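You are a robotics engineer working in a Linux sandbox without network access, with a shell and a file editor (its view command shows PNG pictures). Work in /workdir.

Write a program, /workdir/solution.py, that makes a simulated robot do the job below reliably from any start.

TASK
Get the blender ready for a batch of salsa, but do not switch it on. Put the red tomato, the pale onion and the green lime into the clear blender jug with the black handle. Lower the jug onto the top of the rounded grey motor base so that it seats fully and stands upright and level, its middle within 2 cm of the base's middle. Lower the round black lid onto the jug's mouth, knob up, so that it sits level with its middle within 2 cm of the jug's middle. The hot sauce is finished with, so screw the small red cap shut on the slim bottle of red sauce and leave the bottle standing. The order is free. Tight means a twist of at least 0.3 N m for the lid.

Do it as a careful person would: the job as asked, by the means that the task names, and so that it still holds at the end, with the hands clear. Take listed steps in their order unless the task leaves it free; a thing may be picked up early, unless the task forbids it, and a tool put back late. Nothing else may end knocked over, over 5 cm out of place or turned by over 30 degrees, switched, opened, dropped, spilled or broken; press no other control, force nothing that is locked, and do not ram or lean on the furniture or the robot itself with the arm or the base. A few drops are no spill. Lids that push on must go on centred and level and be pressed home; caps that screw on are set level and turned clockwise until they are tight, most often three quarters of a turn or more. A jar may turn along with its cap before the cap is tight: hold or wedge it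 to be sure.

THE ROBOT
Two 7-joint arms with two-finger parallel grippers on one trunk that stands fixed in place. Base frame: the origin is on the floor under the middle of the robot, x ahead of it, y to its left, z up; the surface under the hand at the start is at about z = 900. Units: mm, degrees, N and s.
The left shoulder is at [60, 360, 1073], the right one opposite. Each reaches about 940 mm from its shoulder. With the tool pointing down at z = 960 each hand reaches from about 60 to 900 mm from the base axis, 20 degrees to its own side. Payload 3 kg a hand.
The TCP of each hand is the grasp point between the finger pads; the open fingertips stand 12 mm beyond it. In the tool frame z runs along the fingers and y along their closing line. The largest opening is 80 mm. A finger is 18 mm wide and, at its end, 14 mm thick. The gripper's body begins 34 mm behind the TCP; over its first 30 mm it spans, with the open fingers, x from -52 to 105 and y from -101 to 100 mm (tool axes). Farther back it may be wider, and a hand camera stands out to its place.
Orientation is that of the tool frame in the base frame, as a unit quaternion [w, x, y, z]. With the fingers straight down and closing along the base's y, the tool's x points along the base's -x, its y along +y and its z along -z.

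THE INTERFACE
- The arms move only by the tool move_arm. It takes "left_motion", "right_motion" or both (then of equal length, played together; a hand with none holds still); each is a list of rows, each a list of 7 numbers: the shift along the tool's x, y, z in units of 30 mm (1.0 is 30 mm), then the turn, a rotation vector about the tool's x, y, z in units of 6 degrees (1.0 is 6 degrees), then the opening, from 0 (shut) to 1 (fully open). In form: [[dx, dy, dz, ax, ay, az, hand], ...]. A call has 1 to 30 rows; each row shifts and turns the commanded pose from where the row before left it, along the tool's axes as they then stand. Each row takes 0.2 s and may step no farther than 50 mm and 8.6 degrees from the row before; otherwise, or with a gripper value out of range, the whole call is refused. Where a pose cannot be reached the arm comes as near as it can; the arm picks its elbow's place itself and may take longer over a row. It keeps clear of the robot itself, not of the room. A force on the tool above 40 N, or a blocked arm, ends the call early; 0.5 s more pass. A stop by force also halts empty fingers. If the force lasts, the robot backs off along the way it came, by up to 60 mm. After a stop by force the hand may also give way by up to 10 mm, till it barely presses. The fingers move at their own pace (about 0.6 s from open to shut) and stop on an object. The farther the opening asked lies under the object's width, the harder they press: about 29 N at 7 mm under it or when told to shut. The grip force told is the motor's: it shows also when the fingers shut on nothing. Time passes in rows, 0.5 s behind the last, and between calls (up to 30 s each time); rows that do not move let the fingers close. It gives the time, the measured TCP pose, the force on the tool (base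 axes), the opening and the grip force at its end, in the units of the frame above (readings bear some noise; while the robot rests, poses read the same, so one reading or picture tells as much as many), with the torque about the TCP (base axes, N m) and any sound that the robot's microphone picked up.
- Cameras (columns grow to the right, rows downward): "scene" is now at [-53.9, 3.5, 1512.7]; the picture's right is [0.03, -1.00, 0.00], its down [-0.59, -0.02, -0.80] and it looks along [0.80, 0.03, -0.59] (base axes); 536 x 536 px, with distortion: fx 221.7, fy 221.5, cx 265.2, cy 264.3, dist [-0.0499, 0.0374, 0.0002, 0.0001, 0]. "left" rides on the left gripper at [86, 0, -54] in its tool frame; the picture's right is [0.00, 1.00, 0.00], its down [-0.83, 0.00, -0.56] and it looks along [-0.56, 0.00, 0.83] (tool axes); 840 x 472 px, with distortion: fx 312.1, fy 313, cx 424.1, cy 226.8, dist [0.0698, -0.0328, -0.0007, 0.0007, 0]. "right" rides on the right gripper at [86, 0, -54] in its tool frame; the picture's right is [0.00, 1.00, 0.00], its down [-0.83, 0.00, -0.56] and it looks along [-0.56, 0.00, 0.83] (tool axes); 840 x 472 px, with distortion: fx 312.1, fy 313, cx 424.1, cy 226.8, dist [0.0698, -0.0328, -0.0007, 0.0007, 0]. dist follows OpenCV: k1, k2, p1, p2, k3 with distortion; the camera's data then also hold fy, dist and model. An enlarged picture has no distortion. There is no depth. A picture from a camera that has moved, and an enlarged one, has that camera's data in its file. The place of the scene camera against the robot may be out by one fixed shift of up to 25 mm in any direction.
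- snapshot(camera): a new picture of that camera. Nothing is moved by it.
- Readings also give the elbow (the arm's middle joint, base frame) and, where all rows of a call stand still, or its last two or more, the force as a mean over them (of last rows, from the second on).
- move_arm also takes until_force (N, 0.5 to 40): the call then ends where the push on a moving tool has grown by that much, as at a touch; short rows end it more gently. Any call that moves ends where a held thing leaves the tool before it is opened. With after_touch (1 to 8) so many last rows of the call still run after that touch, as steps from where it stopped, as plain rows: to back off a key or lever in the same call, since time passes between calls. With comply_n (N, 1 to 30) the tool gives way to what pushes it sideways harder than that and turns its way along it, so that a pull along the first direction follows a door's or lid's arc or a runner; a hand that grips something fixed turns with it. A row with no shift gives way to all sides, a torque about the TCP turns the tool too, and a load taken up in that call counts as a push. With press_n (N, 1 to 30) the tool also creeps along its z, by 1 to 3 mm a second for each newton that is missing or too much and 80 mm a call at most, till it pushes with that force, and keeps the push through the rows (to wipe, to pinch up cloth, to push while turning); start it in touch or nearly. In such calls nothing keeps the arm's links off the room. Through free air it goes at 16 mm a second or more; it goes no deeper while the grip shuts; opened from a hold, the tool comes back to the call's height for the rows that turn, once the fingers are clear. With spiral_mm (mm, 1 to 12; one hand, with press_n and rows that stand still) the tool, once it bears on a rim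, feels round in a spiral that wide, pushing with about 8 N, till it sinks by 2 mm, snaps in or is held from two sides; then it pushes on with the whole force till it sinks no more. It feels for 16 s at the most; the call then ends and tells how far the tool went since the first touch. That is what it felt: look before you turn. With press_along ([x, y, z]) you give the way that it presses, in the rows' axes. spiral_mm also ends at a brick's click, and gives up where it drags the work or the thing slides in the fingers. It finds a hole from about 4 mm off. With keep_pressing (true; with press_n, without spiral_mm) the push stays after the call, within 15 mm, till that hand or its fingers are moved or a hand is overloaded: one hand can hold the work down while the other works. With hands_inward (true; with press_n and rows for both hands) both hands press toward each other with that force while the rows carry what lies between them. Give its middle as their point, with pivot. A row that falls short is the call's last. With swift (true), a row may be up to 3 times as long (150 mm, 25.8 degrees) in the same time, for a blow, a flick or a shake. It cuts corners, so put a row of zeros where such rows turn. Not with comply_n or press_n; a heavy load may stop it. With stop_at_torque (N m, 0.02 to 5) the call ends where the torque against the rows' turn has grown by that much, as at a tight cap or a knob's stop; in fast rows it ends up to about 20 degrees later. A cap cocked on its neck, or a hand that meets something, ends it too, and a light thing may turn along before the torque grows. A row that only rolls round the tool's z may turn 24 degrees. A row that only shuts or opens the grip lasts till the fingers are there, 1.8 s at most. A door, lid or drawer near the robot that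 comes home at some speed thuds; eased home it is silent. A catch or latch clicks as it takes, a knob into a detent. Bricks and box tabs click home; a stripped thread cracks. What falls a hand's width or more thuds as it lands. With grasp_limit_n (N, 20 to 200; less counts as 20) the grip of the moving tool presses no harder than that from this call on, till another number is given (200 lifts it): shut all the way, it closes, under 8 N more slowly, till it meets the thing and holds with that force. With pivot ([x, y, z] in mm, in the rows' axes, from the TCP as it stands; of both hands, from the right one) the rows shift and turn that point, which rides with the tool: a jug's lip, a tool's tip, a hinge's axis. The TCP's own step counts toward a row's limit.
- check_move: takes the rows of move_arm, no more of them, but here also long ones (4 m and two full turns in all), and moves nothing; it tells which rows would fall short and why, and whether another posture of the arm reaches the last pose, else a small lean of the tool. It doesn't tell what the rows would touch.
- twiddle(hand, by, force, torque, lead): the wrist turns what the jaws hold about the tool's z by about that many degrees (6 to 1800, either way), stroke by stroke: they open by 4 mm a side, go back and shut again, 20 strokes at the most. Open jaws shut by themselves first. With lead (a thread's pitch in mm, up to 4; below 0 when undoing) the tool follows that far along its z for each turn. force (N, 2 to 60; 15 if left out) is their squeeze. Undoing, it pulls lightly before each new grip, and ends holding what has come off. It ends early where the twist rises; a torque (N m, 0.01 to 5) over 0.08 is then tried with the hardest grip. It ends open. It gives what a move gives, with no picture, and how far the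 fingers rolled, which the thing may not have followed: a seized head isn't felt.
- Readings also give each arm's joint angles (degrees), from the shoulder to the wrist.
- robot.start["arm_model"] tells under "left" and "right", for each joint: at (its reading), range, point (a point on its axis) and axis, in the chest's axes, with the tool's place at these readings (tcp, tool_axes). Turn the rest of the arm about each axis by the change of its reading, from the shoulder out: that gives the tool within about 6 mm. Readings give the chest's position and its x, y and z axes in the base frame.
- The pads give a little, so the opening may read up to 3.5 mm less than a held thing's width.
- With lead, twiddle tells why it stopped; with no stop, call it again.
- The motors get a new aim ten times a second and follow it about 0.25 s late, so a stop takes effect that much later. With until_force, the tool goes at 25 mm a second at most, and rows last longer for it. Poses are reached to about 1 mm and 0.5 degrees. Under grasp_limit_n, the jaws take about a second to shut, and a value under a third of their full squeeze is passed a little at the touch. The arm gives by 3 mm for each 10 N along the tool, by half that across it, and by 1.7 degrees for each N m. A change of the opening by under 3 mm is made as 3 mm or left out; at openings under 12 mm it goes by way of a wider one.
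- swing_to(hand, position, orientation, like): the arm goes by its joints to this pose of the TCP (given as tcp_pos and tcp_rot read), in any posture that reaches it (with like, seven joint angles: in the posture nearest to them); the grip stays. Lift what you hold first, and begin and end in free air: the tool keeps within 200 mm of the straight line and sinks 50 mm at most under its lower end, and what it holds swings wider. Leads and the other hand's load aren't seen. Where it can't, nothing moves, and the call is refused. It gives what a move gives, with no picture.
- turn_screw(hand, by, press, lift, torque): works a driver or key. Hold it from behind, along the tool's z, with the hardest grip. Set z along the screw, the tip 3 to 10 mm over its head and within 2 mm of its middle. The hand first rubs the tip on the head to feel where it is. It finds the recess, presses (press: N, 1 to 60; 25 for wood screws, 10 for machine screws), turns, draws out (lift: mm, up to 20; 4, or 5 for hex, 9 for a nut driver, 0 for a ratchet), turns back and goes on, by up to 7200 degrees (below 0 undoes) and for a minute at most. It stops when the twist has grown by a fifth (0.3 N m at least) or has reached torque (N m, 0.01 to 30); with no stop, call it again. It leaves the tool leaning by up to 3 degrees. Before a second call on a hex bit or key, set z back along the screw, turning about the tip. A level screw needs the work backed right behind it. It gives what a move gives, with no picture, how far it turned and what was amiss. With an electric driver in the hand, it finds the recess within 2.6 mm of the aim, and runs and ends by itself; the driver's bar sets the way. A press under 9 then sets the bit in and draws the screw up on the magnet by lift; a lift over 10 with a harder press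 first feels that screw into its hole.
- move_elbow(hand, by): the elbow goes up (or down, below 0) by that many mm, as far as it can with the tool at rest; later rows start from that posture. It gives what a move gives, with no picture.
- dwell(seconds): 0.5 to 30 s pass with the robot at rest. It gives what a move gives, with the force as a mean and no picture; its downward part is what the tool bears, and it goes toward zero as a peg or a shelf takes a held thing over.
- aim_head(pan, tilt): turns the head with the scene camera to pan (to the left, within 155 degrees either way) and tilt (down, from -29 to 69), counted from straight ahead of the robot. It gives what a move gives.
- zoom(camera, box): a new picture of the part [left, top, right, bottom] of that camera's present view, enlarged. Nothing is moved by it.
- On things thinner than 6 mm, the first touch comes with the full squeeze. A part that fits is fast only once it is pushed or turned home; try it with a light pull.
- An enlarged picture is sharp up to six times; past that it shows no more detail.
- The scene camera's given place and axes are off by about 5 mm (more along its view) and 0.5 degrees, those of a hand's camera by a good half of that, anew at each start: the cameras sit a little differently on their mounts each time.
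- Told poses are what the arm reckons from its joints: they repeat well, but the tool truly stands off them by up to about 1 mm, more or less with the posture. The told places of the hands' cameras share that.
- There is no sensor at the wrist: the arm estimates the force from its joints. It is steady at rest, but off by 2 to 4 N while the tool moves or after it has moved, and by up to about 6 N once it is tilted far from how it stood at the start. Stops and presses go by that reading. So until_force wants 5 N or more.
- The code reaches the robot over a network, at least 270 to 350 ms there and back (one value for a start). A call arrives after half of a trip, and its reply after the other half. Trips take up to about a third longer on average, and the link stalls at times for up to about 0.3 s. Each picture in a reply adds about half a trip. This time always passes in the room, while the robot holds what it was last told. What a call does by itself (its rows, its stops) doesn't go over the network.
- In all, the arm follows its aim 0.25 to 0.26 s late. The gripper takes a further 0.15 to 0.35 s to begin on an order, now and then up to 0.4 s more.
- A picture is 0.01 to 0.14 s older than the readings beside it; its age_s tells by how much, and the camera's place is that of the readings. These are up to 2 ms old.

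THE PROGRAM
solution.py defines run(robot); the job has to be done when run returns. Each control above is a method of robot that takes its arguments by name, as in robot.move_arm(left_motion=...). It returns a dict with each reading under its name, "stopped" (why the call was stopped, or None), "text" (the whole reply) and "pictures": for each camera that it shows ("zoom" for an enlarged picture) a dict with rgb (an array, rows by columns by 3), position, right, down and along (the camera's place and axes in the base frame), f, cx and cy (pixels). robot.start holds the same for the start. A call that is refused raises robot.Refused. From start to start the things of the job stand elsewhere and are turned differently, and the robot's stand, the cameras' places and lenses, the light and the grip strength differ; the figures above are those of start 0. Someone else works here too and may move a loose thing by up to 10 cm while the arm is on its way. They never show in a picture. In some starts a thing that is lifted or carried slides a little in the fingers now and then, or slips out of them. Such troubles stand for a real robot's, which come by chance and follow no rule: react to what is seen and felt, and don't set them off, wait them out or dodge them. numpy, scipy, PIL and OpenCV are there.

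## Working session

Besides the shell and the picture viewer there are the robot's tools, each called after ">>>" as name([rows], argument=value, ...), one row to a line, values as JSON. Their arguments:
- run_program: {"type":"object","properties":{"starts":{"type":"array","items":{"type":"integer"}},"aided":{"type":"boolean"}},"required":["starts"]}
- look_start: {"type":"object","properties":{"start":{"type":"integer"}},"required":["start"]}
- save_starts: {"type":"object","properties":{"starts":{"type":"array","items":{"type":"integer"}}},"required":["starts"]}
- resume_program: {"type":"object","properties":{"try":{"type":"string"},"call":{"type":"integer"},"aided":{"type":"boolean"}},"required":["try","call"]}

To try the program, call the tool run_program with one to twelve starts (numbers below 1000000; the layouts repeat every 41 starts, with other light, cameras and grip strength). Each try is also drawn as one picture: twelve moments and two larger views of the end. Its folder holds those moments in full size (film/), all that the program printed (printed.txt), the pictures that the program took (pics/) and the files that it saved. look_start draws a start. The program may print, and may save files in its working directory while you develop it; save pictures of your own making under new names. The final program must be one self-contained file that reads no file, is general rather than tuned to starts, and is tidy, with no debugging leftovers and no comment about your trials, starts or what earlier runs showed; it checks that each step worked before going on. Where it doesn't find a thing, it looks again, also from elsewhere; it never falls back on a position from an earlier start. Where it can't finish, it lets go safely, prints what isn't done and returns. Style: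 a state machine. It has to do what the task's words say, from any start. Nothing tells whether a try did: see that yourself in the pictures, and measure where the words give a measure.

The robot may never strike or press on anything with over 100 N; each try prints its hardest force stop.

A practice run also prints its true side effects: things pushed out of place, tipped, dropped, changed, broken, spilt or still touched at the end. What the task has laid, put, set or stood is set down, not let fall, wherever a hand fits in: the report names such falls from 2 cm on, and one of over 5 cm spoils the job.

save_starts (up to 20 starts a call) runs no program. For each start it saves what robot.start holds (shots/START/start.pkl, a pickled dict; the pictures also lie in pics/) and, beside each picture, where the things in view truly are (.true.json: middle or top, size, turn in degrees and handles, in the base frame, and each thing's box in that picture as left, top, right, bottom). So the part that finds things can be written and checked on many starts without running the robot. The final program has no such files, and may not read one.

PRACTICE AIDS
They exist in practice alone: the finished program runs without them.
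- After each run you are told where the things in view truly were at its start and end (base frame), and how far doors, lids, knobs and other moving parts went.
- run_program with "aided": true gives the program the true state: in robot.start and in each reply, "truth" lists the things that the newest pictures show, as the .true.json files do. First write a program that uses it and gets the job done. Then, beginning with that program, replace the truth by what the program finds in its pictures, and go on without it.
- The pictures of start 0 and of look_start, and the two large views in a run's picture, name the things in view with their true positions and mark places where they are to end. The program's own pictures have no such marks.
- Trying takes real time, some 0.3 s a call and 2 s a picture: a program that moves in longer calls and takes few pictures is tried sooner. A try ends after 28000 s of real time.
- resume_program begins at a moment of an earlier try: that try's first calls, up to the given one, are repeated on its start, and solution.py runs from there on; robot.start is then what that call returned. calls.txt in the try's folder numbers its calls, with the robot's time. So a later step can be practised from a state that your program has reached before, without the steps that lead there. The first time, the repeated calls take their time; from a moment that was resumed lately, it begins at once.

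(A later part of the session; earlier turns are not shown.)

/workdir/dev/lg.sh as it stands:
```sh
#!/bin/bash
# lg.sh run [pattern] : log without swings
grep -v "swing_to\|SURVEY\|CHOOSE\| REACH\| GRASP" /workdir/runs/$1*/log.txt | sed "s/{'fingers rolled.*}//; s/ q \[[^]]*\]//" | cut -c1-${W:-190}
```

```bash
cd /workdir && W=150 dev/lg.sh 046 | grep -v "CONF\|FOUND\|RECOVER" | head -150
```

```text
  2  416.4   SEARCH cap 2 0.71 [333.8 190.  900. ] true None
  2  416.4 PLAN jug cap -> bottle right cost 29 lean -25.0 place [333.8 190.  918.2] end [ 367.   109.  1101.2] cpu 3
  6  430.2     move_arm right [346.6 225.7 999.5] op 51.5 gf 0.0 F [ 0.4  0.6 -0.6]    
  7  430.2   SEE cap top 0.73 at [335.4 189.5 900. ] moved [ 1.6 -0.5  0. ] err [ 0.4 -1.5  0. ] tilt 180
  7  430.2   SEE cap lying 0.59 at [337.2 196.  900. ] moved [3.4 6.  0. ] err [2.2 5.  0. ] tilt 180
  7  430.2   SEE cap lying 0.61 at [337.7 196.  900. ] moved [0.5 0.  0. ] err [2.7 5.  0. ] tilt 180
  7  430.2   SEE lie [-0. -0. -1.] -> [0. 0. 1.]
  7  430.2 TROUBLE reach the cap lies otherwise than was thought
 10  438.1     move_arm right [ 309.7 -329.6 1399.6] op 79.5 gf 0.1 F [-0.3 -0.2  0.1]    
 12  438.1 PLAN jug cap -> counter right cost 53 lean 50.0 place [335.4 189.5 918.5] end [412.3 276.3 918.5] cpu 2
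 22  451.1 TROUBLE reach no free way for the right arm
 27  459.1 PLAN jug cap -> counter right cost 56 lean -25.0 place [335.4 189.5 918.5] end [472.2 255.9 918.5] cpu 3
 32  473.5     move_arm right [ 299.7  199.2 1000.1] op 51.5 gf 0.0 F [-0.2 -1.   1.2]    
 33  473.5   SEE cap top 0.84 at [336.4 190.8 900. ] moved [1.  1.3 0. ] err [ 1.4 -0.2  0. ] tilt 180
 33  473.5   SEE cap lying 0.74 at [328.9 192.1 900. ] moved [-6.5  2.6  0. ] err [-6.1  1.1  0. ] tilt 180
 33  473.5   SEE cap lying 0.74 at [328.9 192.1 900. ] moved [0. 0. 0.] err [-6.1  1.1  0. ] tilt 180
 33  473.5   SEE lie [0. 0. 1.] -> [0. 0. 1.]
 34  477.5     move_arm right [324.1 193.7 945.6] op 51.5 gf 0.2 F [-0.7 -0.5  0.4]    
 35  477.5   SEE cap top 0.83 at [335.9 190.8 900. ] moved [-0.5  0.   0. ] err [ 0.9 -0.2  0. ] tilt 180
 35  477.5   SEE cap lying 0.39 at [318. 196. 900.] moved [-18.4   5.2   0. ] err [-17.   5.   0.] tilt 180
 35  477.5   SEE cap lying 0.73 at [317.9 197.2 900. ] moved [-0.2  1.2  0. ] err [-17.1   6.2   0. ] tilt 180
 35  477.5   SEE lie [0. 0. 1.] -> [0. 0. 1.]
 36  480.4     move_arm right [336.  190.5 918.8] op 51.5 gf 0.0 F [ 0.8 -0.4 -0.1]    
 37  480.4   SEE cap top 0.79 at [334.6 191.3 900. ] moved [-1.6  0.5  0. ] err [-0.4  0.3  0. ] tilt 180
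 37  480.4   SEE cap lying 0.38 at [331.2 192.3 900. ] moved [-4.9  1.6  0. ] err [-3.8  1.3  0. ] tilt 180
 37  480.4   SEE cap lying 0.40 at [332.7 191.8 900. ] moved [ 1.5 -0.5  0. ] err [-2.3  0.8  0. ] tilt 180
 37  480.4   SEE lie [0. 0. 1.] -> [0. 0. 1.]
 38  483.8     move_arm right [335.6 191.  918.9] op 27.0 gf 18.2 F [ 0.5 -0.9 -0.5]    
 38  483.8 CARRY
 39  485.3     move_arm right [336.4 190.9 940.1] op 27.0 gf 18.2 F [ 0.2 -0.2  0. ]    
 40  487.7     move_arm right [ 335.4  188.9 1092.9] op 27.0 gf 18.2 F [-0.4  0.8  0.5]    
 41  494.7     move_arm right [ 471.8  256.4 1092.3] op 27.0 gf 18.1 F [-0.6 -1.3  0.2]    
 42  497.1     move_arm right [472.6 255.5 943.2] op 27.0 gf 18.1 F [ 0.1 -1.4  0.7]    
 42  497.1 LOWER
 43  500.1     move_arm right [471.6 255.6 917.3] op 27.0 gf 18.7 F [ 0.1 -0.3  1.1]  stopped in row 10 (right hand): the force on the tool changed by
 43  500.1 RELEASE
 44  501.7     move_arm right [471.6 255.5 917.3] op 52.0 gf 0.0 F [ 0.2 -0.7  0.1]    
 45  504.0     move_arm right [428.3 271.6 955.5] op 52.0 gf 0.1 F [ 1.  -0.4  0.4]    
 46  504.0   SEE cap top 0.76 at [477.4 254.8 900. ] moved [ 5.2 -1.1  0. ] err [ 1.4 -1.2  1. ] tilt 90
 46  504.0   SEE cap lying 0.84 at [477.  254.8 900. ] moved [ 4.8 -1.1  0. ] err [ 1.  -1.2  1. ] tilt 90
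 46  504.0   SEE cap lying 0.84 at [476.8 255.  900. ] moved [-0.2  0.2  0. ] err [ 0.8 -1.   1. ] tilt 90
 46  504.0   SEE lie [-0.9  0.3  0. ] -> [-0.9  0.4  0. ]
 50  515.1     move_arm right [ 310.4 -330.2 1399.9] op 80.0 gf 0.2 F [-1.1  0.   0.3]    
 52  515.1 PLAN jug cap -> counter left cost 1 lean -25.0 place [476.8 255.  918.5] end [472.2 255.9 918.5] cpu 3
 55  529.1     move_arm left [ 512.3  240.9 1000.3] op 52.0 gf 0.0 F [-1.1 -0.9 -0.6]    
 56  529.1   SEE cap top 0.76 at [466.5 260.1 900. ] moved [-10.4   5.2   0. ] err [-9.5  4.1  1. ] tilt 90
 56  529.1   SEE cap lying 0.77 at [476. 256. 900.] moved [-0.8  1.   0. ] err [ 0. -0.  1.] tilt 90
 56  529.1   SEE cap lying 0.77 at [476.  256.2 900. ] moved [0.  0.2 0. ] err [0.  0.2 1. ] tilt 90
 56  529.1   SEE lie [-0.9  0.4  0. ] -> [ 0.9 -0.4 -0. ]
 56  529.1 TROUBLE reach the cap lies otherwise than was thought
 59  537.5     move_arm left [ 309.5  330.2 1399.9] op 80.0 gf 0.1 F [-1.2 -0.9  0.5]    
 61  537.5 PLAN jug cap -> counter left cost 29 lean 0.0 place [476.  256.2 918.5] end [512.5 295.6 918.5] cpu 3
 64  547.3     move_arm left [ 476.3  256.4 1008.6] op 52.0 gf 0.0 F [ 0.9 -1.4  1.7]    
 65  547.3   SEE cap top 0.83 at [477.3 254.9 900. ] moved [ 1.3 -1.3  0. ] err [ 1.3 -1.1  1. ] tilt 90
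 65  547.3   SEE cap lying 0.83 at [474.2 256.2 900. ] moved [-1.8  0.   0. ] err [-1.8  0.2  1. ] tilt 90
 65  547.3   SEE cap lying 0.83 at [474.1 256.3 900. ] moved [-0.2  0.2  0. ] err [-1.9  0.3  1. ] tilt 90
 65  547.3   SEE lie [ 0.9 -0.4 -0. ] -> [ 0.9 -0.4 -0. ]
 66  551.5     move_arm left [473.1 255.7 949.1] op 52.0 gf 0.1 F [ 0.4 -0.8  1.8]    
 67  551.5   SEE cap top 0.77 at [481.3 253.5 900. ] moved [ 7.3 -2.9  0. ] err [ 5.3 -2.5  1. ] tilt 90
 67  551.5   SEE cap lying 0.83 at [474.3 256.3 900. ] moved [0.3 0.  0. ] err [-1.7  0.3  1. ] tilt 90
 67  551.5   SEE cap lying 0.83 at [474.3 256.3 900. ] moved [0. 0. 0.] err [-1.7  0.3  1. ] tilt 90
 67  551.5   SEE lie [ 0.9 -0.4 -0. ] -> [ 0.9 -0.4 -0. ]
 68  554.7     move_arm left [474.1 256.3 918.3] op 52.0 gf 0.0 F [-1.1 -0.9  0.6]    
 69  554.7   SEE cap top 0.71 at [472.8 257.1 900. ] moved [-1.6  0.8  0. ] err [-3.2  1.1  1. ] tilt 90
 69  554.7   SEE cap lying 0.75 at [474.1 256.6 900. ] moved [-0.3  0.3  0. ] err [-1.9  0.6  1. ] tilt 90
 69  554.7   SEE cap lying 0.75 at [474.2 256.6 900. ] moved [0.2 0.  0. ] err [-1.8  0.6  1. ] tilt 90
 69  554.7   SEE lie [ 0.9 -0.4 -0. ] -> [ 0.9 -0.4 -0. ]
 70  558.0     move_arm left [474.1 256.3 918. ] op 26.6 gf 17.0 F [-1.1 -0.8  0.5]    
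 70  558.0 CARRY
 71  560.1     move_arm left [474.5 256.3 940.5] op 26.4 gf 17.9 F [-1.   0.1 -0.7]    
 72  561.7     move_arm left [427.8 267.9 992.3] op 26.4 gf 18.5 F [-0.4  1.8  0.1]    
 73  568.0     move_arm left [511.7 296.  992.5] op 26.4 gf 18.5 F [-0.8 -0.4  0. ]    
 74  569.4     move_arm left [513.2 296.4 942.3] op 26.4 gf 18.6 F [-1.  -0.1  1.8]    
 74  569.4 LOWER
 75  572.0     move_arm left [511.8 295.1 920.6] op 26.4 gf 18.4 F [-1.7 -0.9  2.3]  stopped in row 9 (left hand): the force on the tool changed by as
 75  572.0 RELEASE
 76  573.6     move_arm left [511.8 295.2 920.5] op 52.5 gf 0.0 F [-1.5 -0.9  0.6]    
 77  575.7     move_arm left [471.5 274.  958.7] op 52.5 gf 0.0 F [-0.6 -1.2  0.1]    
 78  575.7   SEE cap top 0.82 at [508.4 278.6 900. ] moved [ -4.1 -17.    0. ] err [0.4 0.6 0. ] tilt 180
 78  575.7   SEE cap lying 0.71 at [508.  278.6 900. ] moved [ -4.4 -17.    0. ] err [0.  0.6 0. ] tilt 180
 78  575.7   SEE cap lying 0.71 at [508.2 278.8 900. ] moved [0.2 0.2 0. ] err [0.2 0.8 0. ] tilt 180
 78  575.7   SEE lie [-0. -0. -1.] -> [0. 0. 1.]
 82  584.2     move_arm left [ 310.4  330.  1399.6] op 80.0 gf 0.0 F [-1.2 -0.7  0.5]    
 84  584.2 PLAN jug cap -> counter left cost 19 lean 50.0 place [508.4 278.6 918.5] end [512.3 275.6 918.5] cpu 2
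 88  596.2     move_arm left [574.9 260.6 976.5] op 52.0 gf 0.1 F [-0.9 -1.7  0.6]    
 89  596.2   SEE cap top 0.82 at [507.1 277.8 900. ] moved [-1.3 -0.8  0. ] err [-0.9 -0.2  0. ] tilt 180
 89  596.2   SEE cap lying 0.67 at [507.9 277.6 900. ] moved [-0.5 -1.   0. ] err [-0.1 -0.4  0. ] tilt 180
 89  596.2   SEE cap lying 0.67 at [507.7 277.6 900. ] moved [-0.2  0.   0. ] err [-0.3 -0.4  0. ] tilt 180
 89  596.2   SEE lie [0. 0. 1.] -> [0. 0. 1.]
 90  600.5     move_arm left [529.  271.7 936.9] op 52.0 gf 0.1 F [-0.4 -2.6 -0.6]    
 91  600.5   SEE cap top 0.82 at [508.1 277.8 900. ] moved [1. 0. 0.] err [ 0.1 -0.2  0. ] tilt 180
 91  600.5   SEE cap lying 0.48 at [508.4 279.9 900. ] moved [1.3 2.1 0. ] err [0.4 1.9 0. ] tilt 180
 91  600.5   SEE cap lying 0.49 at [507.9 279.7 900. ] moved [-0.5 -0.2  0. ] err [-0.1  1.7  0. ] tilt 180
 91  600.5   SEE lie [0. 0. 1.] -> [0. 0. 1.]
 92  603.3     move_arm left [508.7 277.8 919.7] op 52.0 gf 0.0 F [ 0.  -2.7  0.1]    
 93  603.3   SEE cap top 0.83 at [508.4 277.6 900. ] moved [ 0.3 -0.3  0. ] err [ 0.4 -0.4  0. ] tilt 180
 93  603.3   SEE cap lying 0.71 at [508.1 277.8 900. ] moved [0. 0. 0.] err [ 0.1 -0.2  0. ] tilt 180
 93  603.3   SEE cap lying 0.71 at [508.1 277.8 900. ] moved [0. 0. 0.] err [ 0.1 -0.2  0. ] tilt 180
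 93  603.3   SEE lie [0. 0. 1.] -> [0. 0. 1.]
 94  606.7     move_arm left [508.6 277.9 919.6] op 26.9 gf 17.3 F [-0.1 -2.6  0.2]    
 94  606.7 CARRY
 95  608.1     move_arm left [508.3 278.  940.7] op 26.9 gf 17.3 F [-0.8 -1.9 -0.8]    
 96  615.8     move_arm left [513.  275.5 941.4] op 26.9 gf 19.0 F [-1.1 -1.   0.9]    
 96  615.8 LOWER
 97  618.4     move_arm left [512.3 275.5 919.7] op 26.9 gf 19.1 F [-1.   0.   1.4]  stopped in row 8 (left hand): the force on the tool changed by as
 97  618.4 RELEASE
 98  620.0     move_arm left [512.3 275.4 919.7] op 51.8 gf 0.0 F [-1.1 -0.2  0.8]    
 99  622.1     move_arm left [536.4 270.2 974.3] op 51.8 gf 0.0 F [ 0.2 -0.6  2.3]    
100  622.1   SEE cap top 0.66 at [498.2 276.4 900. ] moved [-14.1   0.7   0. ] err [-10.8   3.4   6. ] tilt 90
100  622.1   SEE cap lying 0.77 at [511.6 273.8 900. ] moved [-0.7 -1.9  0. ] err [2.6 0.8 6. ] tilt 90
100  622.1   SEE cap lying 0.77 at [511.7 273.8 900. ] moved [0.2 0.  0. ] err [2.7 0.8 6. ] tilt 90
100  622.1   SEE lie [ 1.  -0.2  0. ] -> [ 1.  -0.2 -0. ]
104  631.9     move_arm left [ 309.8  330.2 1399.6] op 79.8 gf 0.1 F [-2.7 -0.9  1.1]    
106  631.9 PLAN jug cap -> counter left cost 41 lean 0.0 place [511.8 273.8 918.5] end [592.3 275.1 918.5] cpu 2
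109  642.1     move_arm left [ 511.4  274.1 1008.7] op 51.8 gf 0.0 F [-1.2 -1.5  0.2]    
110  642.1   SEE cap top 0.82 at [512.  272.7 900. ] moved [ 0.3 -1.   0. ] err [ 3.  -0.3  6. ] tilt 90
110  642.1   SEE cap lying 0.83 at [508.7 273.5 900. ] moved [-3.1 -0.3  0. ] err [-0.3  0.5  6. ] tilt 90
110  642.1   SEE cap lying 0.83 at [508.7 273.5 900. ] moved [0. 0. 0.] err [-0.3  0.5  6. ] tilt 90
110  642.1   SEE lie [ 1.  -0.2 -0. ] -> [ 1.  -0.2 -0. ]
111  646.3     move_arm left [508.8 273.3 949.2] op 51.8 gf 0.1 F [-0.2 -0.7  1.2]    
112  646.3   SEE cap top 0.79 at [516.7 272.  900. ] moved [ 8.  -1.6  0. ] err [ 7.7 -1.   6. ] tilt 90
112  646.3   SEE cap lying 0.84 at [509.2 273.5 900. ] moved [0.5 0.  0. ] err [0.2 0.5 6. ] tilt 90
112  646.3   SEE cap lying 0.84 at [509.2 273.3 900. ] moved [ 0.  -0.2  0. ] err [0.2 0.3 6. ] tilt 90
112  646.3   SEE lie [ 1.  -0.2 -0. ] -> [ 1.  -0.2 -0. ]
113  649.4     move_arm left [509.5 273.  918. ] op 51.8 gf 0.1 F [ 0.4 -1.4  1. ]    
114  649.4   SEE cap top 0.67 at [507.6 274.4 900. ] moved [-1.6  1.   0. ] err [-1.4  1.4  6. ] tilt 90
114  649.4   SEE cap lying 0.78 at [510.2 273.3 900. ] moved [1. 0. 0.] err [1.2 0.3 6. ] tilt 90
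114  649.4   SEE cap lying 0.78 at [510.4 273.2 900. ] moved [ 0.2 -0.2  0. ] err [1.4 0.2 6. ] tilt 90
114  649.4   SEE lie [ 1.  -0.2 -0. ] -> [ 1.  -0.2 -0. ]
115  652.7     move_arm left [509.6 273.  918.1] op 27.0 gf 18.1 F [ 0.3 -1.4  1.1]    
115  652.7 CARRY
116  654.2     move_arm left [509.4 273.5 940.2] op 27.0 gf 18.1 F [ 0.2 -0.6  0.4]    
117  655.2     move_arm left [511.2 273.8 942.4] op 27.0 gf 18.4 F [-0.4 -0.5  0.6]    
118  662.1     move_arm left [593.  273.9 942.3] op 27.0 gf 18.3 F [0.  0.3 0.4]    
118  662.1 LOWER
119  664.9     move_arm left [592.3 274.8 917.2] op 27.0 gf 18.3 F [-0.2 -1.4  2.6]  stopped in row 10 (left hand): the force on the tool changed by a
119  664.9 RELEASE
120  666.5     move_arm left [592.3 274.8 917.1] op 52.0 gf 0.0 F [-0.2 -1.5  1.5]    
121  668.6     move_arm left [550.4 255.8 955.3] op 52.0 gf 0.1 F [-0.9 -0.5  2.1]    
122  668.6   SEE cap top 0.83 at [581.6 275.8 900. ] moved [-10.7   0.7   0. ] err [-0.4  0.8  0. ] tilt 0
122  668.6   SEE cap lying 0.60 at [581.6 276.2 900. ] moved [-10.7   1.1   0. ] err [-0.4  1.2  0. ] tilt 0
122  668.6   SEE cap lying 0.59 at [582.6 274.7 900. ] moved [ 1.  -1.5  0. ] err [ 0.6 -0.3  0. ] tilt 0
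122  668.6   SEE lie [-0. -0. -1.] -> [-0. -0. -1.]
126  677.0     move_arm left [ 309.9  330.  1399.9] op 80.0 gf 0.0 F [ 1.  -0.7  0.2]    
128  677.0 PLAN jug cap -> bottle left cost 25 lean 0.0 place [581.6 275.8 915.5] end [ 367.   109.  1098.5] cpu 4
131  689.1     move_arm left [ 581.2  275.7 1005.8] op 52.0 gf 0.1 F [-1.5 -1.3  0.6]    
132  689.1   SEE cap top 0.85 at [581.3 275.  900. ] moved [-0.3 -0.8  0. ] err [-0.7  0.   0. ] tilt 0
132  689.1   SEE cap lying 0.72 at [578.7 277.4 900. ] moved [-2.9  1.6  0. ] err [-3.3  2.4  0. ] tilt 0
132  689.1   SEE cap lying 0.67 at [578.6 277.4 900. ] moved [-0.2  0.   0. ] err [-3.4  2.4  0. ] tilt 0
132  689.1   SEE lie [-0. -0. -1.] -> [-0. -0. -1.]
```

```bash
cd /workdir; ls; ls src dev; wc -l src/*; ls runs | tail
```

```text
__pycache__
dev
pics
runs
shots
solution.py
src
start0
v
dev:
b1.py
build.sh
c10.py
c11.py
c9.py
capt.py
conf.py
cp.sh
crop.py
debug_tail.py
dry.py
e1.py
e10.py
e2.py
e3.py
e4.py
e5.py
e6.py
e7.py
e8.py
e9.py
fing.py
fr.sh
j1.py
j2.py
j3.py
j4.py
j5.py
j6.py
j7.py
j8.py
k1.py
k2.py
kin0.py
lg.sh
lib0.py
mk.sh
mont.py
par.sh
pdbg.py
ptest.py
ptest2.py
ptest3.py
r2.py
rect.py
res.py
rooms.pkl
rv.py
sh.py
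sub.py
summ.py
summ2.py
tr.sh
tri.py
vlib.py
vtest0.py
vtest1.py
vtest2.py
vtest3.py
vtest4.py
x1.py
x_close.py

src:
a_head.py
b_vision.py
c_model.py
d_plan.py
e_job.py
   86 src/a_head.py
  312 src/b_vision.py
  197 src/c_model.py
  444 src/d_plan.py
  595 src/e_job.py
 1634 total
039_start26
039_start27
039_start28
040_start20
041_start20
042_start20
043_start20
044_start20
045_start28
046_start20
```

```bash
cd /workdir; cat src/a_head.py src/b_vision.py
```

```text
"""Gets a blender ready for salsa and shuts the hot sauce. Units: mm, degrees, N."""
import contextlib
import copy
import itertools
from collections import Counter

import cv2
import numpy as np
from scipy.sparse.csgraph import dijkstra
from scipy.spatial.transform import Rotation

HANDS = ("left", "right")
OTHER = {"left": "right", "right": "left"}
FRUITS = ("onion", "lime", "tomato")
COUNTER = 900.0
UP = np.array([0.0, 0.0, 1.0])


class Trouble(Exception):
    """A step did not go as meant; the state machine looks again and retries."""


class Refusal(Trouble):
    """The robot refused a call, and nothing moved."""


class Slip(Trouble):
    """A held thing shifted in the fingers or left them."""


# ---------------------------------------------------------------- geometry

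def spin(axis, degrees):
    """Rotation matrices about one axis, for any array of angles."""
    x, y, z = axis
    k = np.array([[0, -z, y], [z, 0, -x], [-y, x, 0]], float)
    t = np.radians(np.asarray(degrees, float))[..., None, None]
    return np.eye(3) + np.sin(t) * k + (1 - np.cos(t)) * (k @ k)


def tool_axes(yaw, pitch=0.0, roll=0.0):
    """Fingers down, tipped by pitch towards the heading yaw, then rolled about themselves.

    With roll 0 the hand camera is on the low side, with roll 180 on the high side."""
    return spin(UP, yaw) @ spin((0, -1, 0), pitch) @ np.diag([-1.0, 1, -1]) @ spin(UP, roll)


def heading(degrees):
    t = np.radians(np.asarray(degrees, float))
    return np.stack([np.cos(t), np.sin(t), 0 * t], -1)


def bearing(v):
    return np.degrees(np.arctan2(v[..., 1], v[..., 0]))


def wrap(degrees):
    return (degrees + 180) % 360 - 180


def norm(v):
    return np.linalg.norm(v, axis=-1)


def unit(v):
    return v / (norm(v)[..., None] + 1e-9)


def flat(v):
    return np.asarray(v, float) * (1, 1, 0)


def apply(rot, v):
    return (rot @ np.asarray(v, float)[..., None])[..., 0]


def rotvec(rot):
    return Rotation.from_matrix(rot).as_rotvec()


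def grid(*axes):
    return np.stack(np.meshgrid(*axes, indexing="ij"), -1).reshape(-1, len(axes)).astype(float)


def span(reach, step):
    return np.arange(-round(reach / step), round(reach / step) + 1) * step


# ---------------------------------------------------------------- vision

class View:
    """A picture, its camera, and colour maps on which outlines are scored."""

    def __init__(self, picture, shift=(0, 0, 0), cast=None):
        self.axes = np.array([picture["right"], picture["down"], picture["along"]], float)
        self.origin = np.array(picture["position"], float) + np.array(shift, float) @ self.axes
        self.f = np.array([picture["f"], picture.get("fy", picture["f"])], float)
        self.centre = np.array([picture["cx"], picture["cy"]], float)
        self.dist = picture.get("dist")
        self.log = np.log(picture["rgb"].astype(np.float32) + 12)
        self.size = np.array(self.log.shape[1::-1])
        self.cast = self._colour_cast() if cast is None else cast
        self._maps = {}

    def _colour_cast(self):
        pixels = self.log[::4, ::4].reshape(-1, 3)
        chroma = pixels - pixels.mean(1, keepdims=True)
        return np.median(chroma[np.argsort(norm(chroma))[:len(chroma) // 2]], 0)

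    def project(self, points):
        """Pixels of points; those behind the camera or far aside land off the picture."""
        local = (np.asarray(points) - self.origin) @ self.axes.T
        depth = np.maximum(local[..., 2], 1e-3)
        x, y = np.clip(local[..., 0] / depth, -1.7, 1.7), np.clip(local[..., 1] / depth, -1.7, 1.7)
        if self.dist is not None:
            k1, k2, p1, p2, _ = self.dist
            r2 = np.minimum(x * x + y * y, 2.9)
            k = 1 + k1 * r2 + k2 * r2 * r2
            x, y = (x * k + 2 * p1 * x * y + p2 * (r2 + 2 * x * x),
                    y * k + p1 * (r2 + 2 * y * y) + 2 * p2 * x * y)
        return np.stack([x, y], -1) * self.f + self.centre

    def shows(self, points, margin=2):
        pixels = self.project(points)
        return ((pixels > margin) & (pixels < self.size - 1 - margin)).all(-1)

    def pixel_size(self, point):
        return max((np.asarray(point) - self.origin) @ self.axes[2], 30) / self.f[0]

    def map(self, colour, blur):
        """How much of a colour each pixel has, scaled so that a good edge is a step of one."""
        key = colour, round(np.log(max(blur, 0.7)) * 3)
        if key not in self._maps:
            r, g, b = cv2.split((self.log - self.cast).astype(np.float32))
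            red, yellow, light = r - g, (r + g) / 2 - b, (r + g + b) / 3
            if colour == "red":
                image = np.clip(red - 0.5 * np.maximum(g - b - 0.1, 0), 0, 1.1) / 0.35
            elif colour == "green":
                image = np.clip(g - b - 2 * np.maximum(red, 0), 0, 1.2) / 0.4
            elif colour == "pale":
                image = np.maximum(yellow - 2 * np.maximum(yellow - 0.55, 0)
                                   - 2 * np.maximum(red - 0.25, 0) - 2 * np.maximum(-red, 0), -0.05) / 0.13
            elif colour == "tint":
                image = ((g + b) / 2 - r) / 0.008
            else:
                image = light / {"dark": -0.25, "light": 0.25}[colour]
            self._maps[key] = cv2.GaussianBlur(image, (0, 0), np.exp(key[1] / 3))
        return self._maps[key]

    def sample(self, image, points):
        """The image at an N x M array of points; NaN where they are off the picture."""
        pixels = self.project(points).astype(np.float32)
        return cv2.remap(image, pixels[..., 0], pixels[..., 1], cv2.INTER_LINEAR,
                         borderMode=cv2.BORDER_CONSTANT, borderValue=float("nan"))

    def contrast(self, colour, points, outward, shifts, width):
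        """For each shift of an outline: how well its inside stands out (-1 to 1), and the share in view."""
        size = self.pixel_size(points.mean(0) + shifts.mean(0))
        width = max(width, 1.3 * size)
        image = self.map(colour, 0.45 * width / size)
        moved = points + shifts[:, None]
        step = self.sample(image, moved - width * outward) - self.sample(image, moved + width * outward)
        return np.nan_to_num(0.75 * np.tanh(step) + 0.25 * np.tanh(step / 4)).mean(1), np.isfinite(step).mean(1)

    def alignment(self, curves, blur):
        """For closed curves (N x M points): how well edges of either sign run along each, and its share in view."""
        if ("edges", blur) not in self._maps:
            gy, gx = np.gradient(cv2.GaussianBlur(self.log.mean(2), (0, 0), 1))
            doubled = np.dstack([gy * gy - gx * gx, -2 * gx * gy]) / (gx * gx + gy * gy + 1.6e-5)[..., None]
            self._maps["edges", blur] = cv2.GaussianBlur(doubled, (0, 0), blur)
        pixels = self.project(curves)
        x, y = np.moveaxis(unit(np.roll(pixels, -1, 1) - np.roll(pixels, 1, 1)), -1, 0)
        edges = self.sample(self._maps["edges", blur], curves)
        along = edges[..., 0] * (x * x - y * y) + edges[..., 1] * 2 * x * y
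        return np.nan_to_num(along).mean(1), np.isfinite(along).mean(1)

    def drain(self, hull):
        """Takes the colour out of the silhouette of a known thing, so that it passes for no other."""
        if self.shows(hull.mean(0), -60):
            mask = cv2.fillConvexPoly(np.zeros(self.log.shape[:2], np.uint8),
                                      cv2.convexHull(self.project(hull).round().astype(np.int32)), 1) > 0
            self.log[mask] = self.log[mask].mean(1, keepdims=True) + self.cast
            self._maps = {}

    def outline(self, hull, count):
        """Evenly spaced points on the silhouette of a convex cloud, and their outward directions."""
        look = unit(hull.mean(0) - self.origin)
        across = unit(np.cross(look, (0.01, 0.02, 1)))
        plane = np.array([across, np.cross(look, across)])
        rays = hull - self.origin
        image = (rays @ plane.T) / np.maximum(rays @ look, 1)[:, None]
        ring = cv2.convexHull((image * 1000).astype(np.float32), returnPoints=False).ravel()
        ring = np.append(ring, ring[0])
        length = np.append(0, np.cumsum(norm(np.diff(image[ring], axis=0))))
        at = np.linspace(0, length[-1], count, endpoint=False)
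        points = np.stack([np.interp(at, length, column) for column in hull[ring].T], -1)
        outward = unit(np.cross(np.roll(points, -1, 0) - np.roll(points, 1, 0), points - self.origin))
        return points, outward * np.sign((outward * (points - points.mean(0))).sum())


def turned(*rings):
    """Points on a body of revolution, from (radius, height) pairs."""
    circle = heading(np.arange(0, 360, 7.5))
    return np.vstack([circle * r + UP * h for r, h in rings])


def egg(a, b, c, height, boxy=1.0):
    t = np.radians(np.linspace(-85, 85, 15))
    rings = zip(np.cos(t) ** boxy, np.sign(t) * np.abs(np.sin(t)) ** boxy)
    return turned(*rings) * (a, b, c) + UP * height


def rod(a, b, radius):
    ball = egg(radius, radius, radius, 0)[::5]
    return np.vstack([ball + a, ball + b])


# Each thing as convex parts about its foot, x along its yaw: (colour, weight, points).
SHAPES = {
    "tomato": [("red", 1, egg(32.5, 32.5, 24.5, 25, 0.85))],
    "onion": [("pale", 1, egg(36.5, 36.5, 32, 32))],
    "lime": [("green", 1, egg(28.5, 24, 23, 23))],
    "lid": [("dark", 1, turned((61, 0), (73, 12), (73, 23), (25, 38)))],
    "jug": [("dark", 0.65, turned((51, 0), (51, 25))),
            ("dark", 0.35, rod((108, 0, 95), (108, 0, 170), 8.5))],
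    "base": [("dark", 1, turned((15, 150)))],
    "bottle": [("red", 0.5, turned((21, 4), (21, 90))), ("red", 0.5, turned((13.6, 163), (13.6, 167.5)))],
    "bottle side": [("red", 0.35, turned((13.6, 163), (13.3, 186.5))), ("red", 0.65, turned((21.8, 4), (21.8, 90)))],
    "neck": [("red", 1, turned((13.6, 163), (13.6, 167.5)))],
    "cap": [("red", 1, turned((13.3, 0), (13.3, 16), (12, 18)))],
    "cap top": [("red", 1, turned((13.3, 0), (13.3, 16), (12, 18)))],
    "cap lying": [("red", 1, turned((13.3, -9), (13.3, 9)) @ spin((0, 1, 0), 90) + 13.5 * UP)],
    "cap on": [("red", 1, turned((13.6, 163), (13.3, 186.5), (12, 188.5)))],
}
# Circles that show as thin edges on the clear jug, as (radius, height): its rim; the blade's hub and the collar.
JUG_RIM, JUG_BOTTOM = (69.5, 205), [(28.5, 28), (51, 31)]
RED_HULLS = {"tomato": egg(36, 36, 28, 25), "bottle": turned((26, 0), (26, 120), (17, 170))}


def match(views, name, place, yaw, shifts, width, count=40, parts=2):
    """Score of a shape at place + each shift, as a mean over the views that show it."""
    total, weight = np.zeros(len(shifts)), np.zeros(len(shifts))
    for view in views:
        for colour, share, cloud in SHAPES[name][:parts]:
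            hull = place + cloud @ spin(UP, yaw).T
            if view.shows(hull.mean(0) + shifts[::max(1, len(shifts) // 9)], -60).any():
                points, outward = view.outline(hull, count)
                used = points[:, 2] > place[2] + (3 if name in ("cap top", "cap lying") else -3)
                score, seen = view.contrast(colour, points[used], outward[used], shifts, width)
                total += share * score
                weight += share * seen
    return total / np.maximum(weight, max(0.7, 0.6 * len(views)))


def refine(views, name, place, yaw, reach):
    """Best place and yaw of a thing within reach of a guess, and the score there."""
    step, score, first = max(reach / 6, 1.5), 0.0, True
    while reach > 0.6:
        if name in ("jug", "lime", "cap lying"):
            half = (180 if name == "jug" else 90) if first else 8
            yaws = yaw + span(half, 6 if first else 2)
            scores = [match(views, name, place, y, np.zeros((1, 3)), max(step, 3))[0] for y in yaws]
            yaw = yaws[np.argmax(scores)]
        shifts = grid(span(reach, step), span(reach, step), [0])
        scores = match(views, name, place, yaw, shifts, np.clip(step, 1.2, 5), 64)
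        place, score = place + shifts[scores.argmax()], scores.max()
        reach, step, first = min(1.5 * step, 0.6 * reach), step / 3, False
    return place, wrap(yaw), score


def slide_in_fingers(view, name, foot):
    """How far a held thing hangs lower than believed, and the score there."""
    drops = np.arange(-3, 18 if name in ("lid", "cap") else 27, 0.5)
    scores = match([view], name, foot, 0, -drops[:, None] * UP, 2, 64)
    return drops[scores.argmax()], scores.max()


def mouth_of_cap(view, middle, axis, believed):
    """Which way along its axis the cap's mouth faces: that end is darker within than round its rim."""
    near = axis * np.sign((view.origin - middle) @ axis)
    end = middle + 9 * near
    if unit(view.origin - end) @ near < 0.25:
        return axis if axis @ believed >= 0 else -axis
    circle = Rotation.align_vectors([near], [UP])[0].apply(heading(np.arange(0, 360, 10)))
    red = view.sample(view.log[..., 0], end + np.arange(3, 14.1, 0.5)[:, None, None] * circle)
    return near if np.median(red[-7:].max(0)) - np.median(red[:10]) > 0.6 else -near


def lie_of_cap(view, place, mouth, reach):
    """Foot of the loose cap, the way its mouth faces, and the score. A new lie has to fit clearly better."""
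    foot, _, score = refine([view], "cap top", place, 0, reach)
    side_foot, yaw, _ = refine([view], "cap lying", place, bearing(mouth), reach)
    side_foot, yaw, side_score = refine([view], "cap lying", side_foot, yaw, 4)
    if side_score > max(score + 0.08, 0.55) if mouth[2] else score < max(side_score + 0.08, 0.55):
        return side_foot, mouth_of_cap(view, side_foot + 13.5 * UP, heading(yaw), mouth), side_score
    return foot, mouth_of_cap(view, foot + 9 * UP, -UP, mouth), score


def search(views, name, tiles, allowed):
    """Best match of a thing over square tiles of 80 mm, among the allowed places."""
    shifts = grid(span(40, 5), span(40, 5), [0])
    found = []
    for tile in tiles:
        scores = np.where(allowed(tile + shifts), match(views, name, tile, 0, shifts, 5, 24, 1), -1)
        found.append((scores.max(), tile + shifts[scores.argmax()]))
    found.sort(key=lambda item: -item[0])
    fits = [refine(views, name, place, 0.0, 9) for score, place in found[:6] if score > 0]
    return max(fits, key=lambda fit: fit[2], default=(None, 0.0, 0.0))


def circle_match(view, circles, feet, ups, blur):
    """Score of some of the jug's circles, at each of many feet and directions of its axis."""
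    tilts = Rotation.from_rotvec(np.cross(UP, ups)).as_matrix()
    total, seen = np.sum([view.alignment(feet[:, None] + turned(c) @ tilts.swapaxes(1, 2), blur) for c in circles], 0)
    return total / np.maximum(seen, 0.55 * len(circles))


def standing_jug(view, foot, reach, filled):
    """Best foot of the upright jug near a guess, and the score there, from close by."""
    for reach, step, blur in (reach, 1, 2), (1.2, 0.3, 1):
        shifts = grid(span(reach, step), span(reach, step), [0])
        tint, seen = view.contrast("tint", foot + turned(JUG_RIM), turned((1, 0)), shifts, 1.8)
        edges = circle_match(view, [JUG_RIM] if filled else [JUG_RIM, *JUG_BOTTOM], foot + shifts, UP[None], blur)
        scores = edges + (0.5 if filled else 0.2) * (tint / np.maximum(seen, 0.55) - edges)
        foot = foot + shifts[scores.argmax()]
    return foot, scores.max()


def hanging_jug(view, middle, drop):
    """Foot and axis of the jug in the fingers, and the score. As taken, it hung from middle down by drop."""
    def fit(circles, feet, middles, blur):
        scores = circle_match(view, circles, feet, unit(middles - feet), blur)
        return feet[scores.argmax()], np.broadcast_to(middles, feet.shape)[scores.argmax()], scores.max()

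    foot = fit(JUG_BOTTOM, middle - drop * UP + grid(span(54, 2), span(54, 2), (-2, -14)), middle, 2)[0]
    ray = foot + JUG_BOTTOM[0][1] * UP - view.origin
    tries = grid(span(4, 2), span(4, 2), middle[2] - drop - foot[2] + np.arange(-32, 8, 0.7))
    foot, middle, _ = fit([JUG_RIM, *JUG_BOTTOM], foot + tries[:, 2:] * ray / ray[2], middle + flat(tries), 2)
    foot, middle, score = fit([JUG_RIM, *JUG_BOTTOM], foot + grid(*[span(2, 0.5)] * 3), middle, 1)
    return foot, unit(middle - foot), score


def fruit_in_jug(view, name, foot):
    """Score of the best place for a fruit inside the jug."""
    shifts = grid(span(48, 4), span(48, 4), [0])
    return max(match([view], name, foot + height * UP, 0, shifts[norm(shifts) < 48], 4).max() for height in (30, 55, 80, 105))


def camera_shift(view, tcp, axes, opening):
    """How far a hand camera truly sits from its told place, from the edges of the finger pads."""
    points, outward = [], []
    for side, t in itertools.product((-1, 1), np.linspace(0.1, 0.85, 10)):
        y = side * (opening / 2 + 9.25)
        points += [(9.2, y, -4.4 + 15 * t), (9.2 - 17 * t, y, -4.4)]
        outward += [(0, side, 0)] * 2
    points, outward = tcp + np.array(points) @ axes.T, np.array(outward) @ axes.T
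    best = np.zeros(3)
    for reach, step, width in (9, 1, 1.0), (1.5, 0.3, 0.6), (0.4, 0.1, 0.5):
        shifts = best + grid(*[span(reach, step)] * 3) * (1, 1, 2)
        moved = points - (shifts @ view.axes)[:, None]
        image = view.map("light", 1.8 * width)
        steps = view.sample(image, moved + width * outward) - view.sample(image, moved - width * outward)
        scores = np.nan_to_num(np.tanh(steps / 4)).mean(1)
        best = shifts[scores.argmax()]
    return best, scores.max()


# Edges of the furniture in the room's frame: two ends, and the way to the darker side. The frame's origin
# is under the front right corner of the work counter, x towards the wall and y to the left.
ROOM_EDGES = (((0, 10, 900), (0, 590, 900), (-1, 0, 0)), ((0, -84, 900), (0, -400, 900), (-1, 0, 0)),
              ((10, 0, 900), (550, 0, 900), (0, -1, 0)), ((10, -74, 900), (550, -74, 900), (0, 1, 0)),
              ((115, 606, 1186), (400, 606, 1186), (0, -1, 0)), ((108, 620, 1186), (108, 900, 1186), (-1, 0, 0)))


def find_room(views):
    """The room frame's origin and yaw, and the score, from the straight edges of the furniture."""
    plan = grid(np.arange(100, 1100, 3), np.arange(-800, 800, 3), [COUNTER]).reshape(334, -1, 3)
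    votes = np.zeros(90)
    for view in views:
        gx, gy = np.gradient(cv2.GaussianBlur(view.sample(view.map("light", 1), plan), (0, 0), 1.5))
        good = np.isfinite(gx + gy)
        angles = np.round(np.degrees(np.arctan2(gy[good], gx[good]))).astype(int) % 90
        votes += np.bincount(angles, np.clip(np.hypot(gx, gy)[good] - 0.05, 0, 0.3), 90)
    square = np.argmax(votes + np.roll(votes, 1) + np.roll(votes, -1))
    points = np.vstack([np.linspace(a, b, 14) for a, b, _ in ROOM_EDGES])
    darker = np.repeat([edge[2] for edge in ROOM_EDGES], 14, 0)

    def fit(yaw, shifts, width):
        rot = spin(UP, yaw).T
        scores = sum(v.contrast("light", points @ rot, darker @ rot, shifts, width)[0] for v in views)
        return scores.max() / len(views), yaw, shifts[scores.argmax()]

    wide = grid(np.arange(50, 750, 10), np.arange(-700, 700, 10), [0])
    best = max((fit(yaw, wide, 10) for yaw in (square - 90, square)), key=lambda item: item[0])
    for reach, step, turn in (15, 3, 0.6), (4, 1, 0.2):
        shifts = best[2] + grid(span(reach, step), span(reach, step), [0])
        best = max((fit(best[1] + d, shifts, 4) for d in span(5 * turn, turn)), key=lambda item: item[0])
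    return best[2], best[1], best[0]
```

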